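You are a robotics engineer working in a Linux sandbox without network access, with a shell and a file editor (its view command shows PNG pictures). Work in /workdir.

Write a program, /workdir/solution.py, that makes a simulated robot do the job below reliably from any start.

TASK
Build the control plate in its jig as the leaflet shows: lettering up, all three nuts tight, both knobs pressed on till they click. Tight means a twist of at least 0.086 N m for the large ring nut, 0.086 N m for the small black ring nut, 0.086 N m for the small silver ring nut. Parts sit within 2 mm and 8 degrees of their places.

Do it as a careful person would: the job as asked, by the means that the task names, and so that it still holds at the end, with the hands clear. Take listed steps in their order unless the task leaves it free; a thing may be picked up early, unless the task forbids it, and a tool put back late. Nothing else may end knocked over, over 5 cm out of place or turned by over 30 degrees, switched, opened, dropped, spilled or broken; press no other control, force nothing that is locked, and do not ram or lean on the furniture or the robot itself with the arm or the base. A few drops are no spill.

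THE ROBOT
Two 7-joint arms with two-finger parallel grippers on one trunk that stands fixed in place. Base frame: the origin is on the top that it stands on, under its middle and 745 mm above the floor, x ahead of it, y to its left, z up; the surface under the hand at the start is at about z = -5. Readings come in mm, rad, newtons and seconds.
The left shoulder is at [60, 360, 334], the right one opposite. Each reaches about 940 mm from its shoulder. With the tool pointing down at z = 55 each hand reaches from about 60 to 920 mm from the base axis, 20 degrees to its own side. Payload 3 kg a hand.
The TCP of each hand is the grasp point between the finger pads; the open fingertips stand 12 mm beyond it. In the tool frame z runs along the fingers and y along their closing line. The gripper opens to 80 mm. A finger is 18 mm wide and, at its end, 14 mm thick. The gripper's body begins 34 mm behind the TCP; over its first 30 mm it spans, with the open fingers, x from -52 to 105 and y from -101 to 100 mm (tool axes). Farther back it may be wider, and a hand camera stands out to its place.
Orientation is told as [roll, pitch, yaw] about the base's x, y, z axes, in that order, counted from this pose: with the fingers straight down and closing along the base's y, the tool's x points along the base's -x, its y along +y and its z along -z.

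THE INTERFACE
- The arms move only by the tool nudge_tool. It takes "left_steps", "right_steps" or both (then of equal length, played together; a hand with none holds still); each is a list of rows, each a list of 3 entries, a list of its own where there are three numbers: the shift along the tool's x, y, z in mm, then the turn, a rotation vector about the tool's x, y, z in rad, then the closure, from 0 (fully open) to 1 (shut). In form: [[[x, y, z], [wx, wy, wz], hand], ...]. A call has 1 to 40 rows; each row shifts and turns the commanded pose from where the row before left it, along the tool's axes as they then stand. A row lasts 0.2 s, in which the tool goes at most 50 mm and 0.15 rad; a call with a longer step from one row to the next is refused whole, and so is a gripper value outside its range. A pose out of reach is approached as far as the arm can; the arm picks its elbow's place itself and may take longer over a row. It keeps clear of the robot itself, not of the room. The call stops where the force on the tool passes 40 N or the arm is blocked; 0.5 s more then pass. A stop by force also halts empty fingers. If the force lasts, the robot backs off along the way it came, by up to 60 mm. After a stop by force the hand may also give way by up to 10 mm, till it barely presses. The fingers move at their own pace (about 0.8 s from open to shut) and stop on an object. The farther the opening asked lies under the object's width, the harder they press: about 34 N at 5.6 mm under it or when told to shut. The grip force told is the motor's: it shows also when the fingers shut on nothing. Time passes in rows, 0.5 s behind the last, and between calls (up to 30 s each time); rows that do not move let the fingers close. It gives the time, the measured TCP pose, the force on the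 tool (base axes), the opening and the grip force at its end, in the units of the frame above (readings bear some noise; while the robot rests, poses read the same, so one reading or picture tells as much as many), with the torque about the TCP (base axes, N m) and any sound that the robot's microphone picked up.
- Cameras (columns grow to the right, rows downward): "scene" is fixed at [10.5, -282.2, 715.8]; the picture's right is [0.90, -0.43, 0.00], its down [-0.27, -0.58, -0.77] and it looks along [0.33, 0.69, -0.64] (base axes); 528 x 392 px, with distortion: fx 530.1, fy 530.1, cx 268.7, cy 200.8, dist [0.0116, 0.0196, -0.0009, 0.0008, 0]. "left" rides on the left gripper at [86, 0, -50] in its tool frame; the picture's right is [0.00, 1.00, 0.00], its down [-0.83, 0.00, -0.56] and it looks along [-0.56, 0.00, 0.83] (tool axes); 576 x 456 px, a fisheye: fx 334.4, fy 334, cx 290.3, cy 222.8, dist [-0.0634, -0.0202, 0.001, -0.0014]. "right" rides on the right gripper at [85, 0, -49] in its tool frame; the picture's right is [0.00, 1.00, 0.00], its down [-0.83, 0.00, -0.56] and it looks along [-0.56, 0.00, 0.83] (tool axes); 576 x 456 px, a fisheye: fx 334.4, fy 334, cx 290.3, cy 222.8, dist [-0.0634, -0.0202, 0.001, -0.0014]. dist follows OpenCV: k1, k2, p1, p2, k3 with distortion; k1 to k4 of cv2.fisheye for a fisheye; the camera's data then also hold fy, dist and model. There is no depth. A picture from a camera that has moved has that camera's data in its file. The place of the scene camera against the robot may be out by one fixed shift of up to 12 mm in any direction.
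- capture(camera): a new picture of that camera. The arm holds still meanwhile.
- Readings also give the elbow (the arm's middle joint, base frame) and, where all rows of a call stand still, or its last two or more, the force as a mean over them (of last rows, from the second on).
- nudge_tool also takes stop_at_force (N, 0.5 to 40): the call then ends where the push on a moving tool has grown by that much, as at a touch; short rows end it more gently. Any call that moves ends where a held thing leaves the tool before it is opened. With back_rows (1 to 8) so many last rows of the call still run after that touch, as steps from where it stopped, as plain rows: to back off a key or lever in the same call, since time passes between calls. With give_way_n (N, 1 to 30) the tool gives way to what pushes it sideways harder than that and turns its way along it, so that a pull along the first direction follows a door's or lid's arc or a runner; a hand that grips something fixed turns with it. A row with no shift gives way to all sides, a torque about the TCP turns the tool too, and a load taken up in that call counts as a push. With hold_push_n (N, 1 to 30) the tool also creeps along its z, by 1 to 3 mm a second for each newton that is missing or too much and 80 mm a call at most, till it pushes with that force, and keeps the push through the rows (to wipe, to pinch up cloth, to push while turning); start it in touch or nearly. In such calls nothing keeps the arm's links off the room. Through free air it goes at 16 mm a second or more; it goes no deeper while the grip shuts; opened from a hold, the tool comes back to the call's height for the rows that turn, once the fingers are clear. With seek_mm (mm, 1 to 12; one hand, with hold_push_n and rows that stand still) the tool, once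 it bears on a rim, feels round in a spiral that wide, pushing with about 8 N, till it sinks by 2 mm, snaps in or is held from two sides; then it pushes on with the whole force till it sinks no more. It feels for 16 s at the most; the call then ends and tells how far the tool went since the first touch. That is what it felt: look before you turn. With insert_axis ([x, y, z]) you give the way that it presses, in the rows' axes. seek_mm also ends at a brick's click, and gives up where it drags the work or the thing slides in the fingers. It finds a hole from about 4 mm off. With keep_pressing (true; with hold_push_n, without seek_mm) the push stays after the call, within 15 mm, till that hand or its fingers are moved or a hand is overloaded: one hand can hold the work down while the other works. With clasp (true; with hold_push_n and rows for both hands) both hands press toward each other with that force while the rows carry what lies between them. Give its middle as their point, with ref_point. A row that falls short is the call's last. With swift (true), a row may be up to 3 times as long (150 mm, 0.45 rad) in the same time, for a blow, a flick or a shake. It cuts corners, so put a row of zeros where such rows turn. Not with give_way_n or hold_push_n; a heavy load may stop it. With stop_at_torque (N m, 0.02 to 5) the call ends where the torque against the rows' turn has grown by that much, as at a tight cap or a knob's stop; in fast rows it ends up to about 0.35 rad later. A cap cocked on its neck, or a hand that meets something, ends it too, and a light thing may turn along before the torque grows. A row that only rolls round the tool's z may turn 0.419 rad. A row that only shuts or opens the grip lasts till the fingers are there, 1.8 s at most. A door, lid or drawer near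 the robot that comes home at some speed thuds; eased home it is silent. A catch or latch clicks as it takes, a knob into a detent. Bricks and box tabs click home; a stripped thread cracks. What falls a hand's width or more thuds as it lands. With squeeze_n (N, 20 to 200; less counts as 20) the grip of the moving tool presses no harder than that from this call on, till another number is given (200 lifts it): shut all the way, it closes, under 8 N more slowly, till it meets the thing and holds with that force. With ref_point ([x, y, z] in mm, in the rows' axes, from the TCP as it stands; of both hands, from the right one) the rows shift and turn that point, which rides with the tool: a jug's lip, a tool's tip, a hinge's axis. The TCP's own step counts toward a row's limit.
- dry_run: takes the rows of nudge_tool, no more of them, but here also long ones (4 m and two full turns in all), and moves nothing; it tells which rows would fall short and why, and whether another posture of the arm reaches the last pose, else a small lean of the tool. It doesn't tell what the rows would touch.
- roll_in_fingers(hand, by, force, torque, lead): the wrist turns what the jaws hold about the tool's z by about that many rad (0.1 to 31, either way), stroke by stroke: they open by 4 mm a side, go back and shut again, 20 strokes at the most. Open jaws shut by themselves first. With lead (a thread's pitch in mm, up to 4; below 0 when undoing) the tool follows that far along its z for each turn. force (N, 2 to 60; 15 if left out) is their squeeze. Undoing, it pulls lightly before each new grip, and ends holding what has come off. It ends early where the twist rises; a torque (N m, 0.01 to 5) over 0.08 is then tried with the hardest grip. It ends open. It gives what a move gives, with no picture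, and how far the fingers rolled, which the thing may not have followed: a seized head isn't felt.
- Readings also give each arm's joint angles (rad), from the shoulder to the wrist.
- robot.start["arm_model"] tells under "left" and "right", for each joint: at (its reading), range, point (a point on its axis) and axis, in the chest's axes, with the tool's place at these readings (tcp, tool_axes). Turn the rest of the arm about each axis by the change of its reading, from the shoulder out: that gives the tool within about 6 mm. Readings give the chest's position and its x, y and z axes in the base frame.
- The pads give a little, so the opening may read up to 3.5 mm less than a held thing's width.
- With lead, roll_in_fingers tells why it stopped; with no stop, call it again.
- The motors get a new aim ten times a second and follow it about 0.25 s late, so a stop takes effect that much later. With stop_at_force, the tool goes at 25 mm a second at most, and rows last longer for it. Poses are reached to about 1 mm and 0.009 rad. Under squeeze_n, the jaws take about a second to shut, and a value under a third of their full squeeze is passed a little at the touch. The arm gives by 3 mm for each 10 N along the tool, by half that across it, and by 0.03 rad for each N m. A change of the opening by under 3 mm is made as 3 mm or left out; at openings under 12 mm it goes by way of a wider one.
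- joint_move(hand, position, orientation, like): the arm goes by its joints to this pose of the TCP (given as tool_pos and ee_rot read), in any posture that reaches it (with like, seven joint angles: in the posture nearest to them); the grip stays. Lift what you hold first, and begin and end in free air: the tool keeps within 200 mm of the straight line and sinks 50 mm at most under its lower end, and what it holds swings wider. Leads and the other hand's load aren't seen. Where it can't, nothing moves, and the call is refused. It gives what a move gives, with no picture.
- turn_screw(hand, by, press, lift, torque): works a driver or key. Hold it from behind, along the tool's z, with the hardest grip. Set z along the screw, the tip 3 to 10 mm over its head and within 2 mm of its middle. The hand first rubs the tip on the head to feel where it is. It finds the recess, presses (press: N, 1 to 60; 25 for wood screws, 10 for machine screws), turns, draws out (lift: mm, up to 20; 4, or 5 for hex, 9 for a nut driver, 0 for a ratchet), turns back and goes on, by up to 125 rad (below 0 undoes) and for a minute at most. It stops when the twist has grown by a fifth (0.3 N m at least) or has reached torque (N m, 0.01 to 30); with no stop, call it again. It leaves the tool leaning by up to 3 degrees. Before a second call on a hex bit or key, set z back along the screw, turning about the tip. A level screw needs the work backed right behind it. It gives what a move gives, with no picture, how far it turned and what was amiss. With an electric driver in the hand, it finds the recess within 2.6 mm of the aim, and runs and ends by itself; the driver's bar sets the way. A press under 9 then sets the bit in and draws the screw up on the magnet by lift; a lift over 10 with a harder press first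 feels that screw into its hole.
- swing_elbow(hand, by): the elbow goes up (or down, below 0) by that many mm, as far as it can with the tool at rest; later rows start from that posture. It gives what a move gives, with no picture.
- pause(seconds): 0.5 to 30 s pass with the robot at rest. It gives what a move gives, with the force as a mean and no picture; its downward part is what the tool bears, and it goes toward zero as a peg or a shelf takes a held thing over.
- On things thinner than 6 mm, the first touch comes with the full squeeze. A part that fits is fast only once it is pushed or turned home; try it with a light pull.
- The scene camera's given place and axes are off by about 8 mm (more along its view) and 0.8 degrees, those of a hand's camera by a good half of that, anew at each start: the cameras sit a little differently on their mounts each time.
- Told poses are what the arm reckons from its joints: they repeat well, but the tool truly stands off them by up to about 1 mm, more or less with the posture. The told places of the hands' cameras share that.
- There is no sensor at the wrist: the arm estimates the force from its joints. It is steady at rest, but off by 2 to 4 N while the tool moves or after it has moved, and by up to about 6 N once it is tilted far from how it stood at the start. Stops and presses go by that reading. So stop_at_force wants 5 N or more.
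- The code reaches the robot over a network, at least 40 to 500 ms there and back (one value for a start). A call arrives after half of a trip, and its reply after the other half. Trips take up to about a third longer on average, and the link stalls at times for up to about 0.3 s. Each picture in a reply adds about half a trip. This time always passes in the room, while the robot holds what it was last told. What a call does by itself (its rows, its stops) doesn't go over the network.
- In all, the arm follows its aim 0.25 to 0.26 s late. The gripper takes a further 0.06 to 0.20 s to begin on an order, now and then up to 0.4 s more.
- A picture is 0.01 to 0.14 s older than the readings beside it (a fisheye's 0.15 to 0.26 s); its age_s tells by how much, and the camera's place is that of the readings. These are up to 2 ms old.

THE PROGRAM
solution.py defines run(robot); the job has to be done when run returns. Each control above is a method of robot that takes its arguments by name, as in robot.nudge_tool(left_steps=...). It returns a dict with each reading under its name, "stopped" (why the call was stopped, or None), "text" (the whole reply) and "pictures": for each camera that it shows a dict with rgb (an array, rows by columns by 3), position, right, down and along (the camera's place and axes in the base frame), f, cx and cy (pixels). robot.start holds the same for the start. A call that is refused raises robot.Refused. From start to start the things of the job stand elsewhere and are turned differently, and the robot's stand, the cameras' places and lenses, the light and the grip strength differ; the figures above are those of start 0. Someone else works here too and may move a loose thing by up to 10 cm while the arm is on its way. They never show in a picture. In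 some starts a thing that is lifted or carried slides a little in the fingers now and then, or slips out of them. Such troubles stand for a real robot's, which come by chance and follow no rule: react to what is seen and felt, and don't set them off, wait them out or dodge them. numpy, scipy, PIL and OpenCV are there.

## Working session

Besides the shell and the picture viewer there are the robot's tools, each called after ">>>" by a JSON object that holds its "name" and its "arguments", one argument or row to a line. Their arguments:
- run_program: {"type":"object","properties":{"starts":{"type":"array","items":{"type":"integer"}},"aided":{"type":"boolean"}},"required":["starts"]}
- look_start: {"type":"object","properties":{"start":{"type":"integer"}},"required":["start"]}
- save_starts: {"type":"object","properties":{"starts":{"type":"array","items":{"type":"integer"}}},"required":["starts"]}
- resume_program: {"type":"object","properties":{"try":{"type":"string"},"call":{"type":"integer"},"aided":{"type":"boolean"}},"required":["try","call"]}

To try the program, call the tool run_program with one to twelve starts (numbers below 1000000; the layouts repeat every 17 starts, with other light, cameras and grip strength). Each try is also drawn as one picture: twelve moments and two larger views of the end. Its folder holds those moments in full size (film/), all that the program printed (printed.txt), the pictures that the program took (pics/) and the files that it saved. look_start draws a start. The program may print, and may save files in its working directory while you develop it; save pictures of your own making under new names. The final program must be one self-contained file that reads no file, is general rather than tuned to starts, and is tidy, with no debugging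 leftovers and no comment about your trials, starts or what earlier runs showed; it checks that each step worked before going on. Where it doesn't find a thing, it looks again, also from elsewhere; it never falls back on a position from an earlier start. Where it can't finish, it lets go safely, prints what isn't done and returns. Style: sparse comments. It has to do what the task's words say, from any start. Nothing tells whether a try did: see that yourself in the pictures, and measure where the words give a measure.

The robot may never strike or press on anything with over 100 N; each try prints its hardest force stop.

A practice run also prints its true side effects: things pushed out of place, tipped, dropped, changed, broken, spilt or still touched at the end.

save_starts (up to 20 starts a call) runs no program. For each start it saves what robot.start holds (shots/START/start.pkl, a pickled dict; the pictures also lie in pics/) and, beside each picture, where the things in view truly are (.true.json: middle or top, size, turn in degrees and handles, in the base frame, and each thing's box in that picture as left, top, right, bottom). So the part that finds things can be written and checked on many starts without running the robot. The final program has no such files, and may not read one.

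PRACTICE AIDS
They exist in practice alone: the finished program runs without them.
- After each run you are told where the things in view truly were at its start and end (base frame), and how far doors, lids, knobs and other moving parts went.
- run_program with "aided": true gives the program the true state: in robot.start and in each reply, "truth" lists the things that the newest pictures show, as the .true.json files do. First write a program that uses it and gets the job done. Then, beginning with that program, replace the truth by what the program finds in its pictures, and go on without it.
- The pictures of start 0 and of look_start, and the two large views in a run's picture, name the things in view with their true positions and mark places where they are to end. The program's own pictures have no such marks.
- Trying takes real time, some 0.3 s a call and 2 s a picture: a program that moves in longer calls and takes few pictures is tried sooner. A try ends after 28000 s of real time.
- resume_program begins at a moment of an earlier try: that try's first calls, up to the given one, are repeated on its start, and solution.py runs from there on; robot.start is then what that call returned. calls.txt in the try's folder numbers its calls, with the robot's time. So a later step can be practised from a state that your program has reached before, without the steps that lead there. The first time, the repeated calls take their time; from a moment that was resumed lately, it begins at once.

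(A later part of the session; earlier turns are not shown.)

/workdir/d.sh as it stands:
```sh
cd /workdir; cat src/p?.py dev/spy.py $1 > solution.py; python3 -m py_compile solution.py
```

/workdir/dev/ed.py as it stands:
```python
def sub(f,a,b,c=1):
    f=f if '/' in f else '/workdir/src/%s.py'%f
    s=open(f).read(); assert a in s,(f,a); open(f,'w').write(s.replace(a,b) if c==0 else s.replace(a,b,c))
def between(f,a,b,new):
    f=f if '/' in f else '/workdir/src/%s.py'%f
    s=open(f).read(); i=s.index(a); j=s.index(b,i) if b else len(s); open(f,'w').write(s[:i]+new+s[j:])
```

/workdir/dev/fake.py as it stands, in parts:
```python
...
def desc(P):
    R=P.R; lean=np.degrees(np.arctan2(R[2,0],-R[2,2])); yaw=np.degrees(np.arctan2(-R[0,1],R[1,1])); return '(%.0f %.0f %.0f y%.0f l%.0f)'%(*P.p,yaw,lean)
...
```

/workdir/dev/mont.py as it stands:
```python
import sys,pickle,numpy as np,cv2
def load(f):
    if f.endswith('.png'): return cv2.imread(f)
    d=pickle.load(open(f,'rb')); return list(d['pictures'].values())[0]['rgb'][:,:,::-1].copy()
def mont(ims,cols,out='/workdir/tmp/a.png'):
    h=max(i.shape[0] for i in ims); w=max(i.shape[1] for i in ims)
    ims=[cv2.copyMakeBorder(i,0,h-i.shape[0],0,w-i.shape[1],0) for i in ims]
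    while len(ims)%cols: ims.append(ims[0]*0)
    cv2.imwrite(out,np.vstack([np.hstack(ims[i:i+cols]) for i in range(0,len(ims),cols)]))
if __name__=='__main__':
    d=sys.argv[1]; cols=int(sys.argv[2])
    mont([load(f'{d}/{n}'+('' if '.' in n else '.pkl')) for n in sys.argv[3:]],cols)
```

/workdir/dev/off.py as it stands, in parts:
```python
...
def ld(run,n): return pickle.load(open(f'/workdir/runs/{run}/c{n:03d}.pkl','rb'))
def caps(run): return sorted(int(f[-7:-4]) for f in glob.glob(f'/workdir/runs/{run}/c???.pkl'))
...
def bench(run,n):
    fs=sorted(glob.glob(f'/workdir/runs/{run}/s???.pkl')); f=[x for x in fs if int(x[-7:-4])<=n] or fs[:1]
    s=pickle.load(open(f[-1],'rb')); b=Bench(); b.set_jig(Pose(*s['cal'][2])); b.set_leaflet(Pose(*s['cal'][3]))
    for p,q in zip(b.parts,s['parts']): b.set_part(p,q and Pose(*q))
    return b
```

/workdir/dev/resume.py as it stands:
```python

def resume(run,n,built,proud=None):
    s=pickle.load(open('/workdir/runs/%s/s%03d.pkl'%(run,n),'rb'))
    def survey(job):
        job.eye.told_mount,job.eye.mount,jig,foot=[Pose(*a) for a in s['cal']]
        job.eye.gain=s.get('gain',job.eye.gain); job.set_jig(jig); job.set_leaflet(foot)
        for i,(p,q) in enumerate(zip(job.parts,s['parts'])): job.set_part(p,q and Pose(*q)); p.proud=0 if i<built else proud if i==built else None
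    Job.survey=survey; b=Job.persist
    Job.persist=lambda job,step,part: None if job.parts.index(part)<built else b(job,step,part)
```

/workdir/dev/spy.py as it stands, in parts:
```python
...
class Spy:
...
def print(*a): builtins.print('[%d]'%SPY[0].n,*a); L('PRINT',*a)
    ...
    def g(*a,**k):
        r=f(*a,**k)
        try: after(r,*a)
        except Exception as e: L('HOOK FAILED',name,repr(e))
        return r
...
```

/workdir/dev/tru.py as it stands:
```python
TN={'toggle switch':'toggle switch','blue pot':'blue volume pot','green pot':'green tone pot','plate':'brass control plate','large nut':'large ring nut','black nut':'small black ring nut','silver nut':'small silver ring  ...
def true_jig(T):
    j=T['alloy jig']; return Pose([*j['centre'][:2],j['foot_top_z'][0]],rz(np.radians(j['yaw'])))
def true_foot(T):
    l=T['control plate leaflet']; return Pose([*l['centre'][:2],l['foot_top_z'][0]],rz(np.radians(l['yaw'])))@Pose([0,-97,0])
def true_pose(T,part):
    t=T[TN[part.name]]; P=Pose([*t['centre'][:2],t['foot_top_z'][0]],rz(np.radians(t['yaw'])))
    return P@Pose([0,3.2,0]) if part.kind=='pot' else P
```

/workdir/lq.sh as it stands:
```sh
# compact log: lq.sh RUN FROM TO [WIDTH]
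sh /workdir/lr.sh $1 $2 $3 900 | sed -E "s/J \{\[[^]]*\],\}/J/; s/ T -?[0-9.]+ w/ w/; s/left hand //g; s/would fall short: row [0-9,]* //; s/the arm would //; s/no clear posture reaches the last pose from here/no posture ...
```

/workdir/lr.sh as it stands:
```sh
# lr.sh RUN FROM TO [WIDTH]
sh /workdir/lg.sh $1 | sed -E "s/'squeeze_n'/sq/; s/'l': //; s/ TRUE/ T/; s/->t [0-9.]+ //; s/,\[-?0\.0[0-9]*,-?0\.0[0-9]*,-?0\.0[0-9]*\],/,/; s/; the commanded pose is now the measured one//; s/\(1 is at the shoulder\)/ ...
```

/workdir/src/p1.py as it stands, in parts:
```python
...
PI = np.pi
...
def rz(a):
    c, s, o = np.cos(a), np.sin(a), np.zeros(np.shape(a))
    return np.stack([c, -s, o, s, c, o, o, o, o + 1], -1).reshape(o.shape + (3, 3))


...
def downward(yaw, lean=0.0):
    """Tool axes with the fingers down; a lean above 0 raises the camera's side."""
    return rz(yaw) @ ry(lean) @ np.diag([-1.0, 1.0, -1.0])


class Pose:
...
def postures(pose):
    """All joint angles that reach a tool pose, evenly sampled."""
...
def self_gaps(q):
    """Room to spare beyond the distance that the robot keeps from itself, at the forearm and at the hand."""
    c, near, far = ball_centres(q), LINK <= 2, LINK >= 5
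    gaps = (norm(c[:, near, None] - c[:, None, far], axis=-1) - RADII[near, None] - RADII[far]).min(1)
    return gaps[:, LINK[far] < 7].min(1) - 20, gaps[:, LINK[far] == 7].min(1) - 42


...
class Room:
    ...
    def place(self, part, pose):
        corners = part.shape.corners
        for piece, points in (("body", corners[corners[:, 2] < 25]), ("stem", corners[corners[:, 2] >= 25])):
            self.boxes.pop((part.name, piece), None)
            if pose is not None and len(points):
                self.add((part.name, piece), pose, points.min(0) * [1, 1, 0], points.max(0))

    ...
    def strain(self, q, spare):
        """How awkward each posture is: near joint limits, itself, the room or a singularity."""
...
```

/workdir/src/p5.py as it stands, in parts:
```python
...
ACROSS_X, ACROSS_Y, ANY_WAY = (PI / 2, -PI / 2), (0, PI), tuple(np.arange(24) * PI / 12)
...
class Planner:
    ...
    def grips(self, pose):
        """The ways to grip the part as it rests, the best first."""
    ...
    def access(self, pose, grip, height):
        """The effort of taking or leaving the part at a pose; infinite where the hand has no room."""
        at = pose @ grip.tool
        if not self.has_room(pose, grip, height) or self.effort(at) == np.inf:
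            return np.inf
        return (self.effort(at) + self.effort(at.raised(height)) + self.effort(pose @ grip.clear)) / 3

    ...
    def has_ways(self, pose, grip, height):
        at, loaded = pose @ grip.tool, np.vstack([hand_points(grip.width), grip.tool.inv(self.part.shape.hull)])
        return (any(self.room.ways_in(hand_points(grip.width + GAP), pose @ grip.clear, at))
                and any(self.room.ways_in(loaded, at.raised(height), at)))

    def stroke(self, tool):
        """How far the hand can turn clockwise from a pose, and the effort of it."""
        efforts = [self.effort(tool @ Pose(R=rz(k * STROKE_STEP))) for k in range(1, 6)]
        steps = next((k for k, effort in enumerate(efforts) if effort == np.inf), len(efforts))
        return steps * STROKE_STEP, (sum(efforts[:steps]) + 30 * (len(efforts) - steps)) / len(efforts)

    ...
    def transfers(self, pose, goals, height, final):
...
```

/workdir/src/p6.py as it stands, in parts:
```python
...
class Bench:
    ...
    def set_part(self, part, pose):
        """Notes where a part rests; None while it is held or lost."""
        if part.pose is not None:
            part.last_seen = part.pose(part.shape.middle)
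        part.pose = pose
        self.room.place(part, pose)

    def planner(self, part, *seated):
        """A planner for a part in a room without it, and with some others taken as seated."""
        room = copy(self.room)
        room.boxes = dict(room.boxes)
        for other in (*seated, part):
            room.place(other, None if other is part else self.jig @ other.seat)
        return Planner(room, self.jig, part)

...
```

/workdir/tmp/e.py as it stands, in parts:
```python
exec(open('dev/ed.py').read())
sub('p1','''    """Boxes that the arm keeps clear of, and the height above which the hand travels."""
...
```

```bash
cd /workdir; sh lq.sh 031_start24 30 75 230 | cut -c1-220; sh lq.sh 031_start24 0 710 200 | grep -aE "##" | grep -av "## jig" | cut -c1-150 | head -40; grep -a "BUILT" runs/030_start24/log.txt
```

```text
30 N {sf: 12,(9,[4.3,-33.8,0.3],[-0.002,-0.001,-0.19],1.0)} p [273.7,346.7,89.0] [-0.003,0.0,3.121] F [2.0,0.2,1.6] w 17.7 21.0 q [-0.79,0.15,1.01,2.78,2.7,-0.31,0.62]
31 J p [273.7,346.6,89.0] [-0.003,0.0,3.119] F [0.8,0.4,0.5] w 17.7 20.7 q [-0.88,0.17,1.12,2.8,2.62,-0.31,0.72]
33 N {sf: 12,(9,[1.9,-31.9,-6.5],[-0.002,-0.001,-0.304],1.0)} p [272.1,379.1,94.6] [-0.003,0.0,-2.855] F [3.6,0.8,0.7] w 17.7 20.1 q [-1.04,0.13,1.09,2.78,2.75,-0.32,0.71]
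35 N {sf: 12,(8,[3.8,-31.4,-0.3],[-0.001,-0.001,-0.284],1.0)} p [262.6,409.4,95.2] [-0.004,0.0,-2.578] F [0.2,-1.1,-0.2] w 17.7 20.7 q [-1.14,0.11,1.02,2.79,2.83,-0.31,0.74]
36 J p [262.8,409.4,95.2] [-0.004,0.0,-2.58] F [0.4,-1.0,-0.2] w 17.7 20.4 q [-1.14,0.11,1.01,2.79,2.83,-0.31,0.74]
38 N {sf: 12,(8,[9.2,-29.6,-0.0],[-0.003,-0.001,-0.27],1.0)} p [251.6,438.5,95.1] [-0.002,-0.002,-2.307] F [2.4,-0.2,1.0] w 17.7 20.5 q [-1.25,0.1,0.96,2.79,2.88,-0.31,0.8]
39 J p [251.6,438.4,95.3] [-0.002,-0.002,-2.307] F [2.7,0.9,0.8] w 17.7 20.8 q [-1.39,0.12,1.13,2.8,2.79,-0.31,0.91]
41 N {sf: 12,(2,[-0.2,-0.1,6.9],1.0)} p [251.1,438.1,88.5] [-0.002,-0.002,-2.307] F [1.3,0.3,1.0] w 17.7 20.3 q [-1.29,0.14,1.06,2.8,2.71,-0.3,1.01]
   ## in hand large nut [0.1,-0.0,0.1,0.0,-0.0,0.0] [(0.95),(0.93),(0.94),(0.92)]
   ## jig [-0.0,0.5,0.2,0.0,-0.0,-0.0] 0.88
44 N {sf: 12,(1,[0.7,0.4,2.0],1.0)} p [252.0,438.9,86.6] [-0.002,-0.002,-2.307] F [1.5,1.2,1.7] w 17.7 20.3 q [-1.26,0.15,1.04,2.8,2.68,-0.29,1.04]
46 N {sf: 6,(33,[-0.1,0.1,39.4],1.0)} p [252.1,438.6,59.8] [-0.002,-0.002,-2.307] F [1.4,2.1,1.8] w 17.7 21.0 q [-0.86,0.2,0.73,2.84,2.4,-0.2,1.42] TOUCH 24
   ## put large nut [0.1,0.2,4.7,-0.0,0.1,0.0]
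48 N {'hold_push_n': 4,'ref_point': [-0.576,0.02,0.0],(7,[0,0,0],[0.0,0.0,1.3],1.0)} p [251.8,438.2,59.6] [0.0,0.002,2.675] F [2.0,-0.3,3.5] w 17.7 20.4 q [-1.14,0.22,1.09,2.94,2.02,-0.22,0.57]
49 N {sq: 200,(2,[0,0,0],[0,0,0],0.61)} p [252.4,437.8,59.7] [0.002,0.003,2.677] F [2.0,-0.8,1.7] w 31.6 0.1 q [-1.14,0.23,1.09,2.94,2.02,-0.22,0.58]
51 N {sf: 12,(6,[0.0,-0.0,-20.0],0.61)} p [252.0,437.7,79.3] [0.0,0.002,2.677] F [0.3,0.5,-0.3] w 31.6 0.1 q [-1.48,0.25,1.37,2.89,2.23,-0.31,0.31]
   ## jig [0.3,0.6,0.2,-0.0,-0.0,-0.4] 0.91
   ## over_seat large nut score 0.74 proud 4.8
   ## seen large nut c52 0.74 [252.  437.8  47.5] yaw -87.5 tilt 0.2
53 N {sq: 200,(2,[0,0,0],[0,0,0],0.61)} p [252.1,437.7,79.2] [0.0,0.003,2.677] F [0.3,0.5,-0.3] w 31.6 0.1 q [-1.48,0.25,1.37,2.89,2.23,-0.31,0.31]
55 N {sf: 12,(2,[0.0,0.0,-7.0],0.61)} p [252.3,437.7,86.1] [0.0,0.003,2.677] F [0.1,1.3,-0.2] w 31.6 0.1 q [-1.57,0.26,1.46,2.88,2.28,-0.34,0.25]
57 N {sf: 12,(3,[-0.1,-0.0,-0.1],[0.0,-0.001,-0.378],0.61)} p [252.1,437.7,86.9] [-0.002,0.002,3.053] F [1.7,1.1,1.3] w 31.6 0.0 q [-1.51,0.21,1.37,2.86,2.42,-0.32,0.46]
59 N {sf: 12,(3,[-0.0,-0.0,0.2],[-0.0,-0.001,-0.379],0.61)} p [252.4,437.6,86.0] [-0.002,0.004,-2.85] F [2.5,2.6,1.1] w 31.6 0.1 q [-1.41,0.18,1.24,2.83,2.52,-0.3,0.71]
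61 N {sf: 12,(3,[-0.1,-0.1,-0.2],[-0.0,-0.002,-0.378],0.61)} p [252.2,437.7,86.5] [0.0,-0.002,-2.468] F [2.8,1.2,-1.4] w 31.6 0.0 q [-1.33,0.16,1.12,2.81,2.63,-0.3,0.96]
63 N {sf: 12,(3,[-0.0,-0.1,0.0],[0.0,0.001,-0.376],0.61)} p [252.3,438.0,86.9] [-0.002,-0.002,-2.093] F [2.6,2.2,-1.2] w 31.6 0.0 q [-1.23,0.14,1.0,2.8,2.71,-0.29,1.22]
65 N {sf: 12,(2,[-0.1,-0.1,4.1],0.61)} p [252.1,437.8,82.6] [-0.002,-0.004,-2.096] F [2.4,1.5,0.8] w 31.6 0.0 q [-1.18,0.16,0.96,2.81,2.66,-0.28,1.28]
   ## jig [0.4,0.3,-1.2,-0.0,0.0,-0.1] 0.88
   ## over_seat large nut score 0.74 proud 5.9
   ## seen large nut c66 0.74 [251.6 437.5  47.1] yaw -87.2 tilt 0.4
68 N {sf: 12,(1,[-0.5,-0.2,0.4],0.61)} p [251.3,437.2,82.6] [-0.002,-0.002,-2.096] F [2.6,0.0,0.7] w 31.6 0.0 q [-1.18,0.15,0.96,2.81,2.67,-0.28,1.28]
70 N {sf: 7,(19,[0.1,0.0,22.2],0.61)} p [251.7,437.2,59.4] [-0.002,-0.004,-2.096] F [2.8,1.5,0.8] w 31.6 0.1 q [-0.84,0.2,0.7,2.84,2.43,-0.2,1.6]
73 N {sq: 25,(2,[0,0,0],[0,0,0],1.0)} p [251.6,437.2,59.5] [-0.002,-0.002,-2.096] F [2.7,1.5,0.7] w 18.3 22.3 q [-0.84,0.2,0.7,2.84,2.43,-0.2,1.6]
74 N {'hold_push_n': 4,'ref_point': [0,0,0],(7,[0,0,0],[0.0,0.0,1.3],1.0)} p [251.2,437.6,59.3] [0.002,0.002,2.882] F [1.4,3.0,-0.4] w 18.3 22.2 q [-1.12,0.22,1.06,2.93,2.04,-0.22,0.76]
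75 N {sq: 200,(2,[0,0,0],[0,0,0],0.61)} p [251.8,437.3,59.4] [0.004,0.002,2.883] F [2.6,2.4,-0.7] w 31.3 0.0 q [-1.12,0.22,1.06,2.93,2.05,-0.22,0.76]
   ## PLAN large nut cost 9.3 w 18.3 dare 0 [ 0.  0. 13.] (216 244 26 y168 l0) (251 438 55 y-132 l-0) True [-52.   0.  37.] tilt 0
   ## seen large nut c15 0.84 [214.2 244.9  12.6] yaw -87.2 tilt 0.0
   ## in hand large nut [0.1,-0.0,0.1,0.0,-0.0,0.0] [(0.95),(0.93),(0.94),(0.92)]
   ## put large nut [0.1,0.2,4.7,-0.0,0.1,0.0]
   ## over_seat large nut score 0.74 proud 4.8
   ## seen large nut c52 0.74 [252.  437.8  47.5] yaw -87.5 tilt 0.2
   ## over_seat large nut score 0.74 proud 5.9
   ## seen large nut c66 0.74 [251.6 437.5  47.1] yaw -87.2 tilt 0.4
   ## over_seat large nut score 0.78 proud 3.5
   ## seen large nut c140 0.78 [252.1 437.5  46.2] yaw -87.5 tilt 0.3
   ## over_seat large nut score 0.78 proud 2.0
   ## seen large nut c208 0.78 [252.  437.4  44.1] yaw -87.5 tilt 0.4
   ## PRINT Trying again: a straight move was stopped.
   ## over_seat large nut score 0.84 proud 2.0
   ## seen large nut c234 0.84 [252.  437.2  44.5] yaw -87.4 tilt 0.3
   ## over_seat large nut score 0.67 proud 0.1
   ## seen large nut c276 0.67 [251.9 437.3  42.7] yaw -87.4 tilt 0.6
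   ## BUILT large nut
   ## PLAN black nut cost 0.6 w 14.3 dare 7 [ 0.  0. 13.] (218 192 26 y-87 l-0) (265 146 19 y-84 l-0) False [240.   0.   0.] tilt 0
   ## seen black nut c287 0.86 [217.3 193.1  13.2] yaw -87.2 tilt 0.0
   ## in hand black nut [0.4,0.1,0.1,-0.0,-0.0,0.0] [(0.98),(0.98),(0.96),(0.94)]
   ## put black nut [0.2,-0.1,0.3,-0.0,0.0,0.1]
   ## seen black nut c309 0.86 [265.4 146.3   6.1] yaw -84.3 tilt 0.0
   ## PLAN black nut cost 0.0 w 14.3 dare 7 [ 0.  0. 13.] (265 146 19 y-84 l0) (333 190 19 y-81 l0) False [200.  70.   0.] tilt 0
   ## seen black nut c315 0.88 [265.5 146.    6.1] yaw -84.3 tilt 0.0
   ## in hand black nut [-0.1,0.0,-0.1,-0.0,-0.0,0.0] [(0.98),(0.97),(0.98),(0.95)]
   ## put black nut [-0.1,-0.4,0.2,-0.0,0.0,-0.1]
   ## seen black nut c338 0.87 [333.  189.6   6.1] yaw -81.5 tilt 0.1
   ## PLAN black nut cost -0.1 w 14.3 dare 7 [ 0.  0. 13.] (333 190 19 y-82 l0) (265 146 19 y-79 l0) False [240.  -0.   0.] tilt 0
   ## seen black nut c346 0.88 [332.7 189.9   6.1] yaw -81.5 tilt 0.1
   ## in hand black nut [0.3,0.0,0.0,-0.0,-0.0,-0.0] [(0.98),(0.98),(0.96),(0.94)]
   ## put black nut [-0.3,-0.2,0.1,-0.0,0.0,-0.3]
   ## seen black nut c369 0.88 [264.9 146.9   6. ] yaw -79.0 tilt 0.1
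   ## PLAN black nut cost -0.0 w 14.3 dare 7 [ 0.  0. 13.] (265 147 19 y-79 l0) (333 190 19 y-76 l0) False [200.  70.   0.] tilt 0
   ## seen black nut c375 0.87 [265.1 146.6   6.1] yaw -79.0 tilt 0.1
   ## in hand black nut [0.2,0.0,-0.0,-0.0,-0.0,0.0] [(0.96),(0.97),(0.96),(0.92)]
   ## put black nut [0.3,0.2,0.0,-0.0,0.0,-0.0]
   ## seen black nut c398 0.87 [333.6 189.5   5.9] yaw -76.2 tilt 0.1
   ## PLAN black nut cost -0.1 w 14.3 dare 7 [ 0.  0. 13.] (334 189 19 y-76 l0) (265 146 19 y-73 l0) False [240.  -0.   0.] tilt 0
   ## seen black nut c406 0.86 [333.6 189.6   6.2] yaw -76.2 tilt 0.1
   ## BUILT toggle switch TRUE [252.0, 438.0, 43.0] y-89.0 t0 [17.0, 69.0]
   ## BUILT blue pot TRUE [251.0, 386.0, 39.0] y-88.0 t0 [17.0, 61.0]
   ## BUILT green pot TRUE [253.0, 334.0, 39.0] y-87.0 t0 [17.0, 61.0]
   ## BUILT plate TRUE [254.0, 387.0, 43.0] y-87.0 t0 [42.0, 44.0]
   ## BUILT large nut TRUE [252.0, 438.0, 47.0] y11.0 t0 [44.0, 50.0]
```

```bash
cd /workdir && sh lq.sh 031_start24 84 104 230 | cut -c1-220;sh lq.sh 031_start24 208 228 260 | cut -c1-260; sh lq.sh 031_start24 262 286 260 | cut -c1-260; python3 - <<'E'
exec(open('dev/off.py').read())
r='031_start24'; last=None
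for n in caps(r):
    T={t['name']:t for t in ld(r,n)['truth'] or []}
    o=[(T[k]['centre'],T[k]['tilt']) for k in ('green tone pot','brass control plate') if k in T]
    if len(o)==2 and o!=last: print(n,o); last=o
E
```

```text
84 N {sf: 12,(10,[0.0,0.1,0.0],[-0.0,-0.003,-1.298],0.61)} p [252.0,437.1,59.6] [-0.005,0.003,-2.091] F [0.2,0.2,-0.6] w 31.0 0.1 q [-0.77,0.2,0.63,2.83,2.47,-0.2,1.56]
87 N {sq: 25,(2,[0,0,0],[0,0,0],1.0)} p [252.0,437.1,59.5] [-0.005,0.002,-2.094] F [0.2,0.3,-0.4] w 18.3 20.1 q [-0.77,0.2,0.63,2.83,2.47,-0.2,1.56]
88 N {'hold_push_n': 4,'ref_point': [0,0,0],(7,[0,0,0],[0.0,0.0,1.3],1.0)} p [251.4,437.8,58.7] [-0.003,-0.003,2.889] F [2.9,-0.4,1.8] w 18.3 20.3 q [-1.05,0.22,0.99,2.92,2.08,-0.21,0.74]
89 N {sq: 200,(2,[0,0,0],[0,0,0],0.61)} p [251.7,437.5,58.7] [-0.003,-0.003,2.89] F [3.1,-0.4,1.7] w 31.3 0.3 q [-1.04,0.22,0.99,2.92,2.08,-0.21,0.74]
91 N {sf: 12,(10,[-0.0,0.2,-1.0],[-0.005,0.001,-1.299],0.61)} p [251.5,437.7,59.8] [-0.002,-0.003,-2.089] F [1.9,0.6,1.1] w 31.3 0.1 q [-0.8,0.2,0.64,2.82,2.51,-0.2,1.5]
94 roll_in_fingers {'by': 1.3,'force': 15,'torque': 0.12,'lead': 0.75} p [251.5,438.0,59.5] [0.005,-0.001,2.888] F [3.7,-1.0,0.7] w 29.0 0.0 q [-1.09,0.22,1.01,2.91,2.12,-0.22,0.67] fingers rolled: 1.292 strokes: 2
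96 N {sf: 12,(11,[-0.1,0.5,-0.0],[0.004,0.004,-1.301],0.64)} p [251.6,438.2,59.6] [0.0,0.002,-2.087] F [1.6,1.9,-0.6] w 29.0 0.2 q [-0.76,0.2,0.6,2.82,2.52,-0.19,1.49]
99 roll_in_fingers {'by': 1.3,'force': 15,'torque': 0.12,'lead': 0.75} p [251.7,438.2,59.3] [-0.004,0.002,2.888] F [1.5,1.1,1.2] w 29.0 0.1 q [-1.03,0.21,0.96,2.91,2.12,-0.2,0.68] fingers rolled: 1.292 strokes: 2
101 N {sf: 12,(11,[-0.4,0.6,-0.1],[-0.002,-0.004,-1.301],0.64)} p [250.8,436.9,59.6] [-0.004,-0.002,-2.089] F [0.6,2.7,-0.6] w 29.3 0.0 q [-0.75,0.2,0.58,2.82,2.54,-0.2,1.46]
104 roll_in_fingers {'by': 1.3,'force': 15,'torque': 0.12,'lead': 0.75} p [250.8,438.1,59.4] [0.0,0.0,2.89] F [3.3,-0.4,1.8] w 29.0 0.1 q [-1.03,0.21,0.96,2.91,2.15,-0.21,0.65] fingers rolled: 1.292 strokes: 2
210 N {sf: 12,(1,[-0.1,-0.0,1.9],0.61)} p [252.2,437.8,78.8] [0.0,0.0,-2.094] F [2.7,-0.3,0.2] w 31.6 0.0 q [-1.04,0.15,0.81,2.8,2.7,-0.26,1.24]
212 N {sf: 7,(19,[-0.2,0.0,21.9],0.61)} p [252.0,437.5,56.6] [0.0,0.0,-2.094] F [3.8,1.7,2.8] w 31.6 0.0 q [-0.72,0.2,0.57,2.83,2.49,-0.18,1.52] TOUCH 19
214 N {sf: 12,(1,[-0.1,0.1,-0.5],0.61)} p [251.9,437.4,56.6] [0.0,0.0,-2.094] F [3.7,1.2,1.7] w 31.6 0.0 q [-0.72,0.2,0.57,2.83,2.49,-0.18,1.52]
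217 roll_in_fingers {'by': 1.3,'force': 15,'torque': 0.12,'lead': 0.75} p [252.4,437.3,57.1] [0.003,-0.003,-2.606] F [1.5,-0.4,-0.3] w 28.4 0.1 q [-0.86,0.21,0.74,2.85,2.34,-0.19,1.19] fingers rolled: 0.209 strokes: 2 stopped: the twist at the wrist rose to th
219 N {sf: 12,(4,[-0.2,-0.3,0.1],[0.002,0.004,-0.512],0.65)} p [251.5,437.9,57.6] [0.002,-0.001,-2.086] F [3.4,0.3,-1.1] w 28.4 0.0 q [-0.75,0.2,0.58,2.82,2.52,-0.18,1.49]
222 roll_in_fingers {'by': 1.3,'force': 15,'torque': 0.12,'lead': 0.75} p [251.6,437.6,57.3] [0.003,0.0,2.896] F [4.8,3.3,1.3] w 28.1 0.0 q [-1.01,0.22,0.95,2.92,2.1,-0.2,0.71] fingers rolled: 1.292 strokes: 2
224 N {sf: 12,(10,[0.3,0.3,0.5],[0.003,0.002,-1.293],0.65)} p [250.1,436.7,57.2] [0.005,-0.005,-2.988] F [2.6,0.6,3.9] w 28.4 0.0 q [-0.93,0.21,0.84,2.88,2.24,-0.19,0.94] TOUCH 5
   ## PRINT Trying again: a straight move was stopped.
225 N {sq: 200,(2,[0,0,0],[0,0,0],0.61)} p [250.1,437.2,57.3] [0.0,0.003,-2.986] F [2.7,1.6,5.0] w 31.3 0.0 q [-0.9,0.2,0.82,2.89,2.22,-0.18,0.97]
227 N {sf: 12,(9,[-0.1,0.1,-35.0],0.61)} p [249.9,437.0,91.9] [0.0,-0.002,-2.988] F [1.4,0.1,0.6] w 31.6 0.0 q [-1.5,0.16,1.3,2.83,2.62,-0.31,0.45]
263 N {sf: 12,(5,[-0.6,0.1,2.1],[0.011,0.004,-0.641],0.65)} p [252.2,437.3,57.0] [0.0,0.0,-2.093] F [3.0,-0.5,-0.4] w 28.4 0.1 q [-0.72,0.2,0.55,2.82,2.52,-0.18,1.48]
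266 roll_in_fingers {'by': 1.3,'force': 15,'torque': 0.12,'lead': 0.75} p [252.5,437.6,58.2] [0.0,0.003,-2.409] F [2.5,0.2,-0.2] w 28.7 0.1 q [-0.78,0.2,0.65,2.84,2.43,-0.18,1.29] fingers rolled: 0.663 strokes: 2 stopped: the twist at the wrist rose to the tor
268 N {sf: 12,(3,[-0.6,-0.1,1.6],[0.0,-0.003,-0.315],0.64)} p [252.4,437.6,56.9] [0.0,0.005,-2.095] F [2.9,-0.3,1.2] w 28.7 0.1 q [-0.69,0.2,0.53,2.82,2.52,-0.18,1.49]
271 roll_in_fingers {'by': 1.3,'force': 15,'torque': 0.12,'lead': 0.75} p [252.3,438.4,56.8] [0.002,0.0,-2.4] F [2.8,0.7,-0.2] w 29.6 0.1 q [-0.78,0.2,0.64,2.83,2.43,-0.18,1.29] fingers rolled: 0.035 strokes: 2 stopped: the twist at the wrist rose to the torqu
273 N {sf: 12,(3,[-1.1,0.6,-0.7],[0.002,0.0,-0.306],0.63)} p [251.8,437.2,56.9] [0.002,0.0,-2.091] F [1.9,1.1,0.8] w 29.6 0.0 q [-0.72,0.2,0.55,2.82,2.54,-0.18,1.46]
275 N {sf: 12,(6,[0.0,0.1,-22.2],0.63)} p [251.9,437.0,79.4] [0.002,0.0,-2.095] F [1.7,1.1,0.8] w 29.6 0.0 q [-1.02,0.14,0.78,2.8,2.74,-0.26,1.2]
   ## jig [0.7,0.6,0.1,-0.0,-0.0,-0.2] 0.95
   ## over_seat large nut score 0.67 proud 0.1
   ## seen large nut c276 0.67 [251.9 437.3  42.7] yaw -87.4 tilt 0.6
   ## BUILT large nut
   ## PLAN black nut cost 0.6 w 14.3 dare 7 [ 0.  0. 13.] (218 192 26 y-87 l-0) (265 146 19 y-84 l-0) False [240.   0.   0.] tilt 0
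278 N {sf: 12,(5,[-0.0,0.0,-18.3],0.63)} p [252.1,437.0,98.3] [0.002,0.0,-2.093] F [1.7,-1.4,0.9] w 29.6 0.0 q [-1.37,0.09,1.09,2.79,2.88,-0.32,1.01]
279 J p [252.1,437.3,97.8] [0.003,-0.002,-2.093] F [2.8,1.8,-0.5] w 29.6 0.1 q [-1.5,0.12,1.24,2.8,2.79,-0.32,1.13]
280 J p [270.6,401.6,100.4] [-0.009,-0.002,-2.988] F [0.9,0.0,0.8] w 29.6 0.0 q [-1.33,0.15,1.3,2.79,2.68,-0.35,0.56]
281 J p [282.1,360.5,103.7] [-0.015,-0.009,2.403] F [1.0,-0.4,-0.1] w 29.6 0.1 q [-1.13,0.15,1.3,2.77,2.66,-0.37,-0.12]
282 J p [273.8,261.2,97.1] [-0.049,0.044,0.789] F [2.8,1.0,1.9] w 29.6 0.2 q [-0.84,0.28,1.43,2.78,2.45,-0.36,-1.13]
283 J p [247.6,225.1,97.2] [-0.03,0.0,-0.37] F [0.8,0.8,1.1] w 29.6 0.1 q [-0.59,0.28,1.4,2.78,2.43,-0.39,-2.03]
284 J p [218.2,191.6,97.4] [-0.002,-0.002,-1.522] F [3.3,1.5,1.6] w 29.6 0.1 q [-0.36,0.29,1.4,2.79,2.37,-0.41,-2.9]
286 N {sf: 12,(13,[0.2,-0.0,51.8],0.63)} p [217.8,191.9,45.6] [-0.003,0.0,-1.522] F [1.1,1.0,-0.8] w 29.6 0.0 q [0.3,0.28,0.82,2.88,1.92,-0.21,-2.35]
   ## seen black nut c287 0.86 [217.3 193.1  13.2] yaw -87.2 tilt 0.0
1 [([244.0, 334.0, 35.0], 52), ([255.0, 387.0, 45.0], 13)]
52 [([244.0, 334.0, 35.0], 52), ([256.0, 387.0, 45.0], 13)]
140 [([244.0, 333.0, 35.0], 52), ([257.0, 386.0, 45.0], 10)]
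208 [([245.0, 333.0, 35.0], 52), ([257.0, 386.0, 45.0], 3)]
234 [([244.0, 334.0, 35.0], 52), ([256.0, 385.0, 45.0], 3)]
276 [([244.0, 334.0, 35.0], 53), ([257.0, 387.0, 45.0], 3)]
330 [([244.0, 334.0, 35.0], 52), ([257.0, 387.0, 45.0], 4)]
390 [([244.0, 334.0, 35.0], 52), ([257.0, 387.0, 45.0], 5)]
```

```bash
cd /workdir && cat > tmp/t1.py <<'E'
exec(open('/workdir/dev/fake.py').read().split("if __name__")[0])
b=bench('031_start24',277); p=b.parts[5]; b.set_part(p,b.jig@p.home); print(b.jig.p)
pl=b.planner(p)
t=time.time(); G=pl.grips(p.pose); g=[g for g in G if PI-g.tool.tilt<=0.05]; print(len(G),len(g),[round(x.cost,1) for x in g])
seats = [(0, p.seat @ Pose(R=rz(yaw))) for yaw in ANY_WAY]
h=p.entry+7-p.seat.p[2]
for _,s in seats:
    a=pl.access(b.jig@s,g[0],h)
    if a<np.inf: print(desc(b.jig@s@g[0].tool),round(a,1),pl.has_ways(b.jig@s,g[0],h),pl.stroke(b.jig@s@g[0].tool))
o=sorted(islice(pl.transfers(p.pose,seats,h,True),400),key=first); print(len(o),[(round(t.cost,1),desc(b.jig@t.goal@t.grip.tool)) for t in o[:25]])
for z in (50,60,70,80,90,100):
    P=Pose([*b.jig.p[:2],z],downward(PI+.5)); q=postures(P); s=b.room.strain(q,-40); i=s.argmin(); print(z,s[i].round(1),np.ravel(self_gaps(q[i:i+1])).round(),self_gaps(q)[0].max().round(),q[i].round(2))
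E
python3 tmp/t1.py
```

```text
[253.558 385.997   5.791]
72 24 [np.float64(0.6), np.float64(0.6), np.float64(0.6), np.float64(0.6), np.float64(0.6), np.float64(0.6), np.float64(0.6), np.float64(0.6), np.float64(0.6), np.float64(0.6), np.float64(0.6), np.float64(0.6), np.float64(0.6), np.float64(0.6), np.float64(0.6), np.float64(0.6), np.float64(0.6), np.float64(0.6), np.float64(0.6), np.float64(0.6), np.float64(0.6), np.float64(0.6), np.float64(0.6), np.float64(0.6)]
0 []
50 2.2 [63. 31.] 66.0 [-0.29  0.2   0.4   2.85  2.52 -0.13  1.22]
60 2.1 [45. 32.] 61.0 [-0.55  0.17  0.66  2.87  2.48 -0.17  1.27]
70 2.3 [29. 32.] 50.0 [-0.78  0.16  0.87  2.86  2.54 -0.22  1.18]
80 3.3 [23. 31.] 35.0 [ 0.6   0.13 -0.9   2.84 -2.73 -0.25 -0.19]
90 5.2 [10. 31.] 15.0 [-1.12  0.1   1.11  2.83  2.8  -0.28  0.82]
100 11.7 [-4. 14.] -2.0 [-1.82 -0.23  1.44  2.89 -2.44 -0.36 -0.55]
```

```bash
cd /workdir && python3 - <<'E'
exec(open('dev/ed.py').read())
sub('/workdir/dev/resume.py',"proud if i==built else None\n","proud if i==built else None\n        for p in job.parts[:built]: job.room.place(p,jig@p.seat)\n")
E
sh d.sh
```

```text
(no output)
```

>>> {"name": "run_program", "arguments": {
  "starts": [39,41,42,35,32,31],
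  "aided": true
}}

```text
start 39: the program ran to its end; ended at 1021 s after 542 calls; force stops 0; side effects: none; picture: runs/032_start39/film.png
truly, at the start (base frame, mm): toggle switch middle [163.0, 619.0, 39.0], turned -83.0 degrees; blue volume pot middle [324.0, 271.0, 35.0], turned 63.0 degrees; green tone pot middle [365.0, 561.0, 8.0], turned 166.0 degrees; brass control plate middle [268.0, 585.0, 21.0], turned -83.0 degrees; large ring nut middle [214.0, 237.0, 23.0], turned -83.0 degrees; small black ring nut middle [220.0, 185.0, 23.0], turned -83.0 degrees; black dome knob middle [302.0, 217.0, 29.0], turned -83.0 degrees; small silver ring nut middle [226.0, 134.0, 23.0], turned -83.0 degrees; cream dome knob middle [309.0, 162.0, 29.0], turned -83.0 degrees; control plate leaflet middle [515.0, 411.0, 131.0], turned -89.0 degrees; double-coil pickup leaflet middle [564.0, -174.0, 131.0], turned -83.0 degrees; black bobbin middle [320.0, 28.0, 19.0], turned -83.0 degrees; bar magnet middle [348.0, -69.0, 21.0], turned -83.0 degrees; alloy jig middle [242.0, 381.0, 22.0], turned -83.0 degrees; control plate work board middle [242.0, 381.0, 13.0], turned -83.0 degrees; cream bobbin middle [250.0, 20.0, 19.0], turned -83.0 degrees
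truly, at the end (base frame, mm): toggle switch middle [236.0, 433.0, 49.0], turned -82.0 degrees; blue volume pot middle [238.0, 381.0, 45.0], turned -84.0 degrees; green tone pot middle [245.0, 329.0, 45.0], turned -83.0 degrees; brass control plate middle [292.0, 580.0, 18.0], turned -170.0 degrees; large ring nut middle [214.0, 237.0, 23.0], turned -83.0 degrees; small black ring nut middle [220.0, 185.0, 23.0], turned -83.0 degrees; black dome knob middle [302.0, 217.0, 29.0], turned -83.0 degrees; small silver ring nut middle [226.0, 134.0, 23.0], turned -83.0 degrees; cream dome knob middle [309.0, 162.0, 29.0], turned -83.0 degrees; control plate leaflet middle [515.0, 411.0, 131.0], turned -89.0 degrees; alloy jig middle [242.0, 381.0, 22.0], turned -83.0 degrees; control plate work board middle [242.0, 381.0, 13.0], turned -83.0 degrees; double-coil pickup leaflet middle [564.0, -174.0, 131.0], turned -83.0 degrees; mounting ring middle [287.0, -351.0, 22.0], turned -83.0 degrees; black bobbin middle [320.0, 28.0, 19.0], turned -83.0 degrees
[136] Trying again: a straight move is out of reach.
[152] Trying again: a straight move is out of reach.
[280] Trying again: the fingers met something beside the green pot.
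[415] Trying again: a part slipped in the fingers.
[524] Trying again: the arm finds no way to [235. 442.  90.].
[539] Trying again: the hand cannot get at the plate.
[539] Stopped: the hand cannot get at the plate. Not fitted: plate, large nut, black nut, silver nut, black knob, cream knob.
[541] real 1079 s

start 41: the program ran to its end; ended at 2207 s after 1093 calls; force stops 0; side effects: none; picture: runs/032_start41/film.png
truly, at the start (base frame, mm): toggle switch middle [194.0, 629.0, 36.0], turned -87.0 degrees; blue volume pot middle [125.0, 508.0, 18.0], turned 76.0 degrees; green tone pot middle [143.0, 238.0, 18.0], turned 73.0 degrees; brass control plate middle [295.0, 587.0, 18.0], turned -87.0 degrees; large ring nut middle [216.0, 245.0, 20.0], turned -87.0 degrees; small black ring nut middle [218.0, 193.0, 20.0], turned -87.0 degrees; black dome knob middle [302.0, 218.0, 26.0], turned -87.0 degrees; small silver ring nut middle [220.0, 141.0, 20.0], turned -87.0 degrees; cream dome knob middle [304.0, 162.0, 26.0], turned -87.0 degrees; double-coil pickup leaflet middle [534.0, -192.0, 128.0], turned -87.0 degrees; black bobbin middle [305.0, 28.0, 16.0], turned -87.0 degrees; bar magnet middle [327.0, -71.0, 18.0], turned -87.0 degrees; control plate leaflet middle [498.0, 322.0, 128.0], turned -80.0 degrees; steel keeper bar middle [270.0, -73.0, 18.0], turned -87.0 degrees; cream bobbin middle [235.0, 25.0, 16.0], turned -87.0 degrees; pickup base plate middle [281.0, -203.0, 34.0], turned -87.0 degrees
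truly, at the end (base frame, mm): toggle switch middle [252.0, 438.0, 46.0], turned -91.0 degrees; brass control plate middle [254.0, 386.0, 46.0], turned -88.0 degrees; large ring nut middle [252.0, 438.0, 50.0], turned -21.0 degrees; black dome knob middle [254.0, 386.0, 63.0], turned -89.0 degrees; cream dome knob middle [256.0, 334.0, 63.0], turned -88.0 degrees; control plate leaflet middle [498.0, 322.0, 128.0], turned -80.0 degrees; alloy jig middle [254.0, 386.0, 19.0], turned -88.0 degrees; control plate work board middle [254.0, 386.0, 10.0], turned -87.0 degrees; double-coil pickup leaflet middle [534.0, -192.0, 128.0], turned -87.0 degrees
[1036] Trying again: a straight move fell short.
[1085] Trying again: a straight move fell short.
[1090] real 2453 s

start 42: the program ran to its end; ended at 2303 s after 1062 calls; force stops 0; side effects: none; picture: runs/032_start42/film.png
truly, at the start (base frame, mm): toggle switch middle [210.0, 607.0, 30.0], turned -87.0 degrees; blue volume pot middle [131.0, 446.0, 12.0], turned 80.0 degrees; green tone pot middle [344.0, 382.0, 26.0], turned -2.0 degrees; brass control plate middle [312.0, 567.0, 12.0], turned -87.0 degrees; large ring nut middle [236.0, 223.0, 14.0], turned -87.0 degrees; small black ring nut middle [239.0, 171.0, 14.0], turned -87.0 degrees; black dome knob middle [322.0, 198.0, 20.0], turned -87.0 degrees; small silver ring nut middle [242.0, 119.0, 14.0], turned -87.0 degrees; cream dome knob middle [325.0, 142.0, 20.0], turned -87.0 degrees; black bobbin middle [328.0, 8.0, 10.0], turned -87.0 degrees; bar magnet middle [350.0, -91.0, 13.0], turned -87.0 degrees; cream bobbin middle [258.0, 4.0, 10.0], turned -87.0 degrees; control plate leaflet middle [538.0, 374.0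, 123.0], turned -97.0 degrees; alloy jig middle [273.0, 365.0, 14.0], turned -87.0 degrees; steel keeper bar middle [294.0, -94.0, 13.0], turned -87.0 degrees; double-coil pickup leaflet middle [559.0, -210.0, 123.0], turned -87.0 degrees
truly, at the end (base frame, mm): toggle switch middle [270.0, 416.0, 40.0], turned -88.0 degrees; green tone pot middle [273.0, 313.0, 36.0], turned -89.0 degrees; brass control plate middle [273.0, 364.0, 40.0], turned -86.0 degrees; large ring nut middle [270.0, 416.0, 44.0], turned -42.0 degrees; black dome knob middle [273.0, 365.0, 57.0], turned -87.0 degrees; small silver ring nut middle [276.0, 313.0, 44.0], turned -96.0 degrees; cream dome knob middle [276.0, 313.0, 57.0], turned -88.0 degrees; control plate leaflet middle [538.0, 374.0, 123.0], turned -97.0 degrees; alloy jig middle [273.0, 365.0, 14.0], turned -87.0 degrees; control plate work board middle [273.0, 365.0, 4.0], turned -87.0 degrees; double-coil pickup leaflet middle [559.0, -210.0, 123.0], turned -87.0 degrees
[71] Trying again: the blue pot is not where it was.
[209] Trying again: the plate did not stay where it was put.
[1016] Trying again: a straight move fell short.
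[1058] Trying again: a straight move fell short.
[1062] real 2532 s

start 35: the program ran to its end; ended at 2101 s after 1085 calls; force stops 0; side effects: none; picture: runs/032_start35/film.png
truly, at the start (base frame, mm): toggle switch middle [207.0, 582.0, 39.0], turned -87.0 degrees; blue volume pot middle [136.0, 514.0, 21.0], turned -28.0 degrees; green tone pot middle [352.0, 293.0, 35.0], turned 13.0 degrees; brass control plate middle [309.0, 542.0, 21.0], turned -87.0 degrees; large ring nut middle [233.0, 198.0, 23.0], turned -87.0 degrees; small black ring nut middle [236.0, 146.0, 23.0], turned -87.0 degrees; black dome knob middle [320.0, 173.0, 29.0], turned -87.0 degrees; small silver ring nut middle [239.0, 95.0, 23.0], turned -87.0 degrees; cream dome knob middle [323.0, 117.0, 29.0], turned -87.0 degrees; control plate leaflet middle [558.0, 340.0, 132.0], turned -85.0 degrees; alloy jig middle [270.0, 341.0, 23.0], turned -87.0 degrees; double-coil pickup leaflet middle [556.0, -234.0, 132.0], turned -87.0 degrees; control plate work board middle [270.0, 341.0, 13.0], turned -87.0 degrees; black bobbin middle [325.0, -17.0, 19.0], turned -87.0 degrees; bar magnet middle [348.0, -116.0, 22.0], turned -87.0 degrees; steel keeper bar middle [291.0, -119.0, 22.0], turned -87.0 degrees
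truly, at the end (base frame, mm): toggle switch middle [268.0, 392.0, 49.0], turned 90.0 degrees; brass control plate middle [271.0, 340.0, 49.0], turned -87.0 degrees; large ring nut middle [268.0, 392.0, 53.0], turned -70.0 degrees; black dome knob middle [270.0, 340.0, 66.0], turned -86.0 degrees; cream dome knob middle [273.0, 288.0, 66.0], turned -88.0 degrees; control plate leaflet middle [558.0, 340.0, 132.0], turned -85.0 degrees; alloy jig middle [270.0, 340.0, 23.0], turned -87.0 degrees; control plate work board middle [270.0, 341.0, 13.0], turned -87.0 degrees; double-coil pickup leaflet middle [556.0, -234.0, 132.0], turned -87.0 degrees; pickup base plate middle [303.0, -248.0, 38.0], turned -87.0 degrees
[44] Trying again: a part slipped in the fingers.
[128] Trying again: a part slipped in the fingers.
[1080] Trying again: a straight move fell short.
[1084] real 2369 s

start 32: the program ran to its end; ended at 1865 s after 974 calls; force stops 0; side effects: none; picture: runs/032_start32/film.png
truly, at the start (base frame, mm): toggle switch middle [267.0, 666.0, 35.0], turned -90.0 degrees; blue volume pot middle [245.0, 464.0, 31.0], turned 52.0 degrees; green tone pot middle [448.0, 477.0, 17.0], turned 10.0 degrees; brass control plate middle [367.0, 620.0, 17.0], turned -90.0 degrees; large ring nut middle [270.0, 281.0, 19.0], turned -90.0 degrees; small black ring nut middle [269.0, 229.0, 19.0], turned -90.0 degrees; black dome knob middle [354.0, 251.0, 25.0], turned -90.0 degrees; small silver ring nut middle [269.0, 177.0, 19.0], turned -90.0 degrees; cream dome knob middle [354.0, 195.0, 25.0], turned -90.0 degrees; black bobbin middle [348.0, 61.0, 15.0], turned -90.0 degrees; bar magnet middle [364.0, -39.0, 18.0], turned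 -90.0 degrees; cream bobbin middle [278.0, 61.0, 15.0], turned -90.0 degrees; steel keeper bar middle [307.0, -39.0, 18.0], turned -90.0 degrees; alloy jig middle [316.0, 421.0, 19.0], turned -90.0 degrees; double-coil pickup leaflet middle [565.0, -171.0, 128.0], turned -90.0 degrees; control plate work board middle [316.0, 421.0, 9.0], turned -90.0 degrees
truly, at the end (base frame, mm): toggle switch middle [315.0, 473.0, 45.0], turned -92.0 degrees; brass control plate middle [315.0, 421.0, 45.0], turned -90.0 degrees; large ring nut middle [315.0, 473.0, 49.0], turned -98.0 degrees; black dome knob middle [315.0, 422.0, 62.0], turned -90.0 degrees; cream dome knob middle [315.0, 370.0, 62.0], turned -90.0 degrees; alloy jig middle [315.0, 422.0, 19.0], turned -90.0 degrees; control plate leaflet middle [589.0, 476.0, 128.0], turned -91.0 degrees; control plate work board middle [315.0, 421.0, 9.0], turned -90.0 degrees; double-coil pickup leaflet middle [565.0, -171.0, 128.0], turned -90.0 degrees; black bobbin middle [348.0, 61.0, 15.0], turned -90.0 degrees; cream bobbin middle [278.0, 61.0, 15.0], turned -90.0 degrees
[926] Trying again: a straight move fell short.
[969] Trying again: a straight move fell short.
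[974] real 2267 s

start 31: the program ran to its end; ended at 1696 s after 1008 calls; force stops 0; side effects: none; picture: runs/032_start31/film.png
truly, at the start (base frame, mm): toggle switch middle [223.0, 553.0, 31.0], turned -90.0 degrees; blue volume pot middle [402.0, 499.0, 13.0], turned 123.0 degrees; green tone pot middle [364.0, 145.0, 27.0], turned 97.0 degrees; brass control plate middle [323.0, 507.0, 13.0], turned -90.0 degrees; large ring nut middle [225.0, 168.0, 15.0], turned -90.0 degrees; small black ring nut middle [225.0, 116.0, 15.0], turned -90.0 degrees; black dome knob middle [310.0, 138.0, 21.0], turned -90.0 degrees; small silver ring nut middle [225.0, 64.0, 15.0], turned -90.0 degrees; cream dome knob middle [310.0, 82.0, 21.0], turned -90.0 degrees; control plate leaflet middle [570.0, 294.0, 123.0], turned -94.0 degrees; black bobbin middle [304.0, -52.0, 11.0], turned -90.0 degrees; alloy jig middle [271.0, 308.0, 14.0], turned -90.0 degrees; control plate work board middle [271.0, 308.0, 5.0], turned -90.0 degrees; bar magnet middle [320.0, -152.0, 13.0], turned -90.0 degrees; cream bobbin middle [234.0, -52.0, 11.0], turned -90.0 degrees; steel keeper bar middle [263.0, -152.0, 13.0], turned -90.0 degrees
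truly, at the end (base frame, mm): toggle switch middle [271.0, 359.0, 41.0], turned -94.0 degrees; brass control plate middle [271.0, 307.0, 41.0], turned -91.0 degrees; large ring nut middle [271.0, 359.0, 45.0], turned -86.0 degrees; black dome knob middle [271.0, 307.0, 58.0], turned -93.0 degrees; cream dome knob middle [270.0, 255.0, 58.0], turned -89.0 degrees; control plate leaflet middle [570.0, 294.0, 123.0], turned -94.0 degrees; alloy jig middle [271.0, 307.0, 14.0], turned -90.0 degrees; double-coil pickup leaflet middle [521.0, -284.0, 123.0], turned -90.0 degrees; control plate work board middle [271.0, 308.0, 5.0], turned -90.0 degrees
[950] Trying again: a straight move fell short.
[1004] Trying again: a straight move fell short.
[1008] real 2094 s
```

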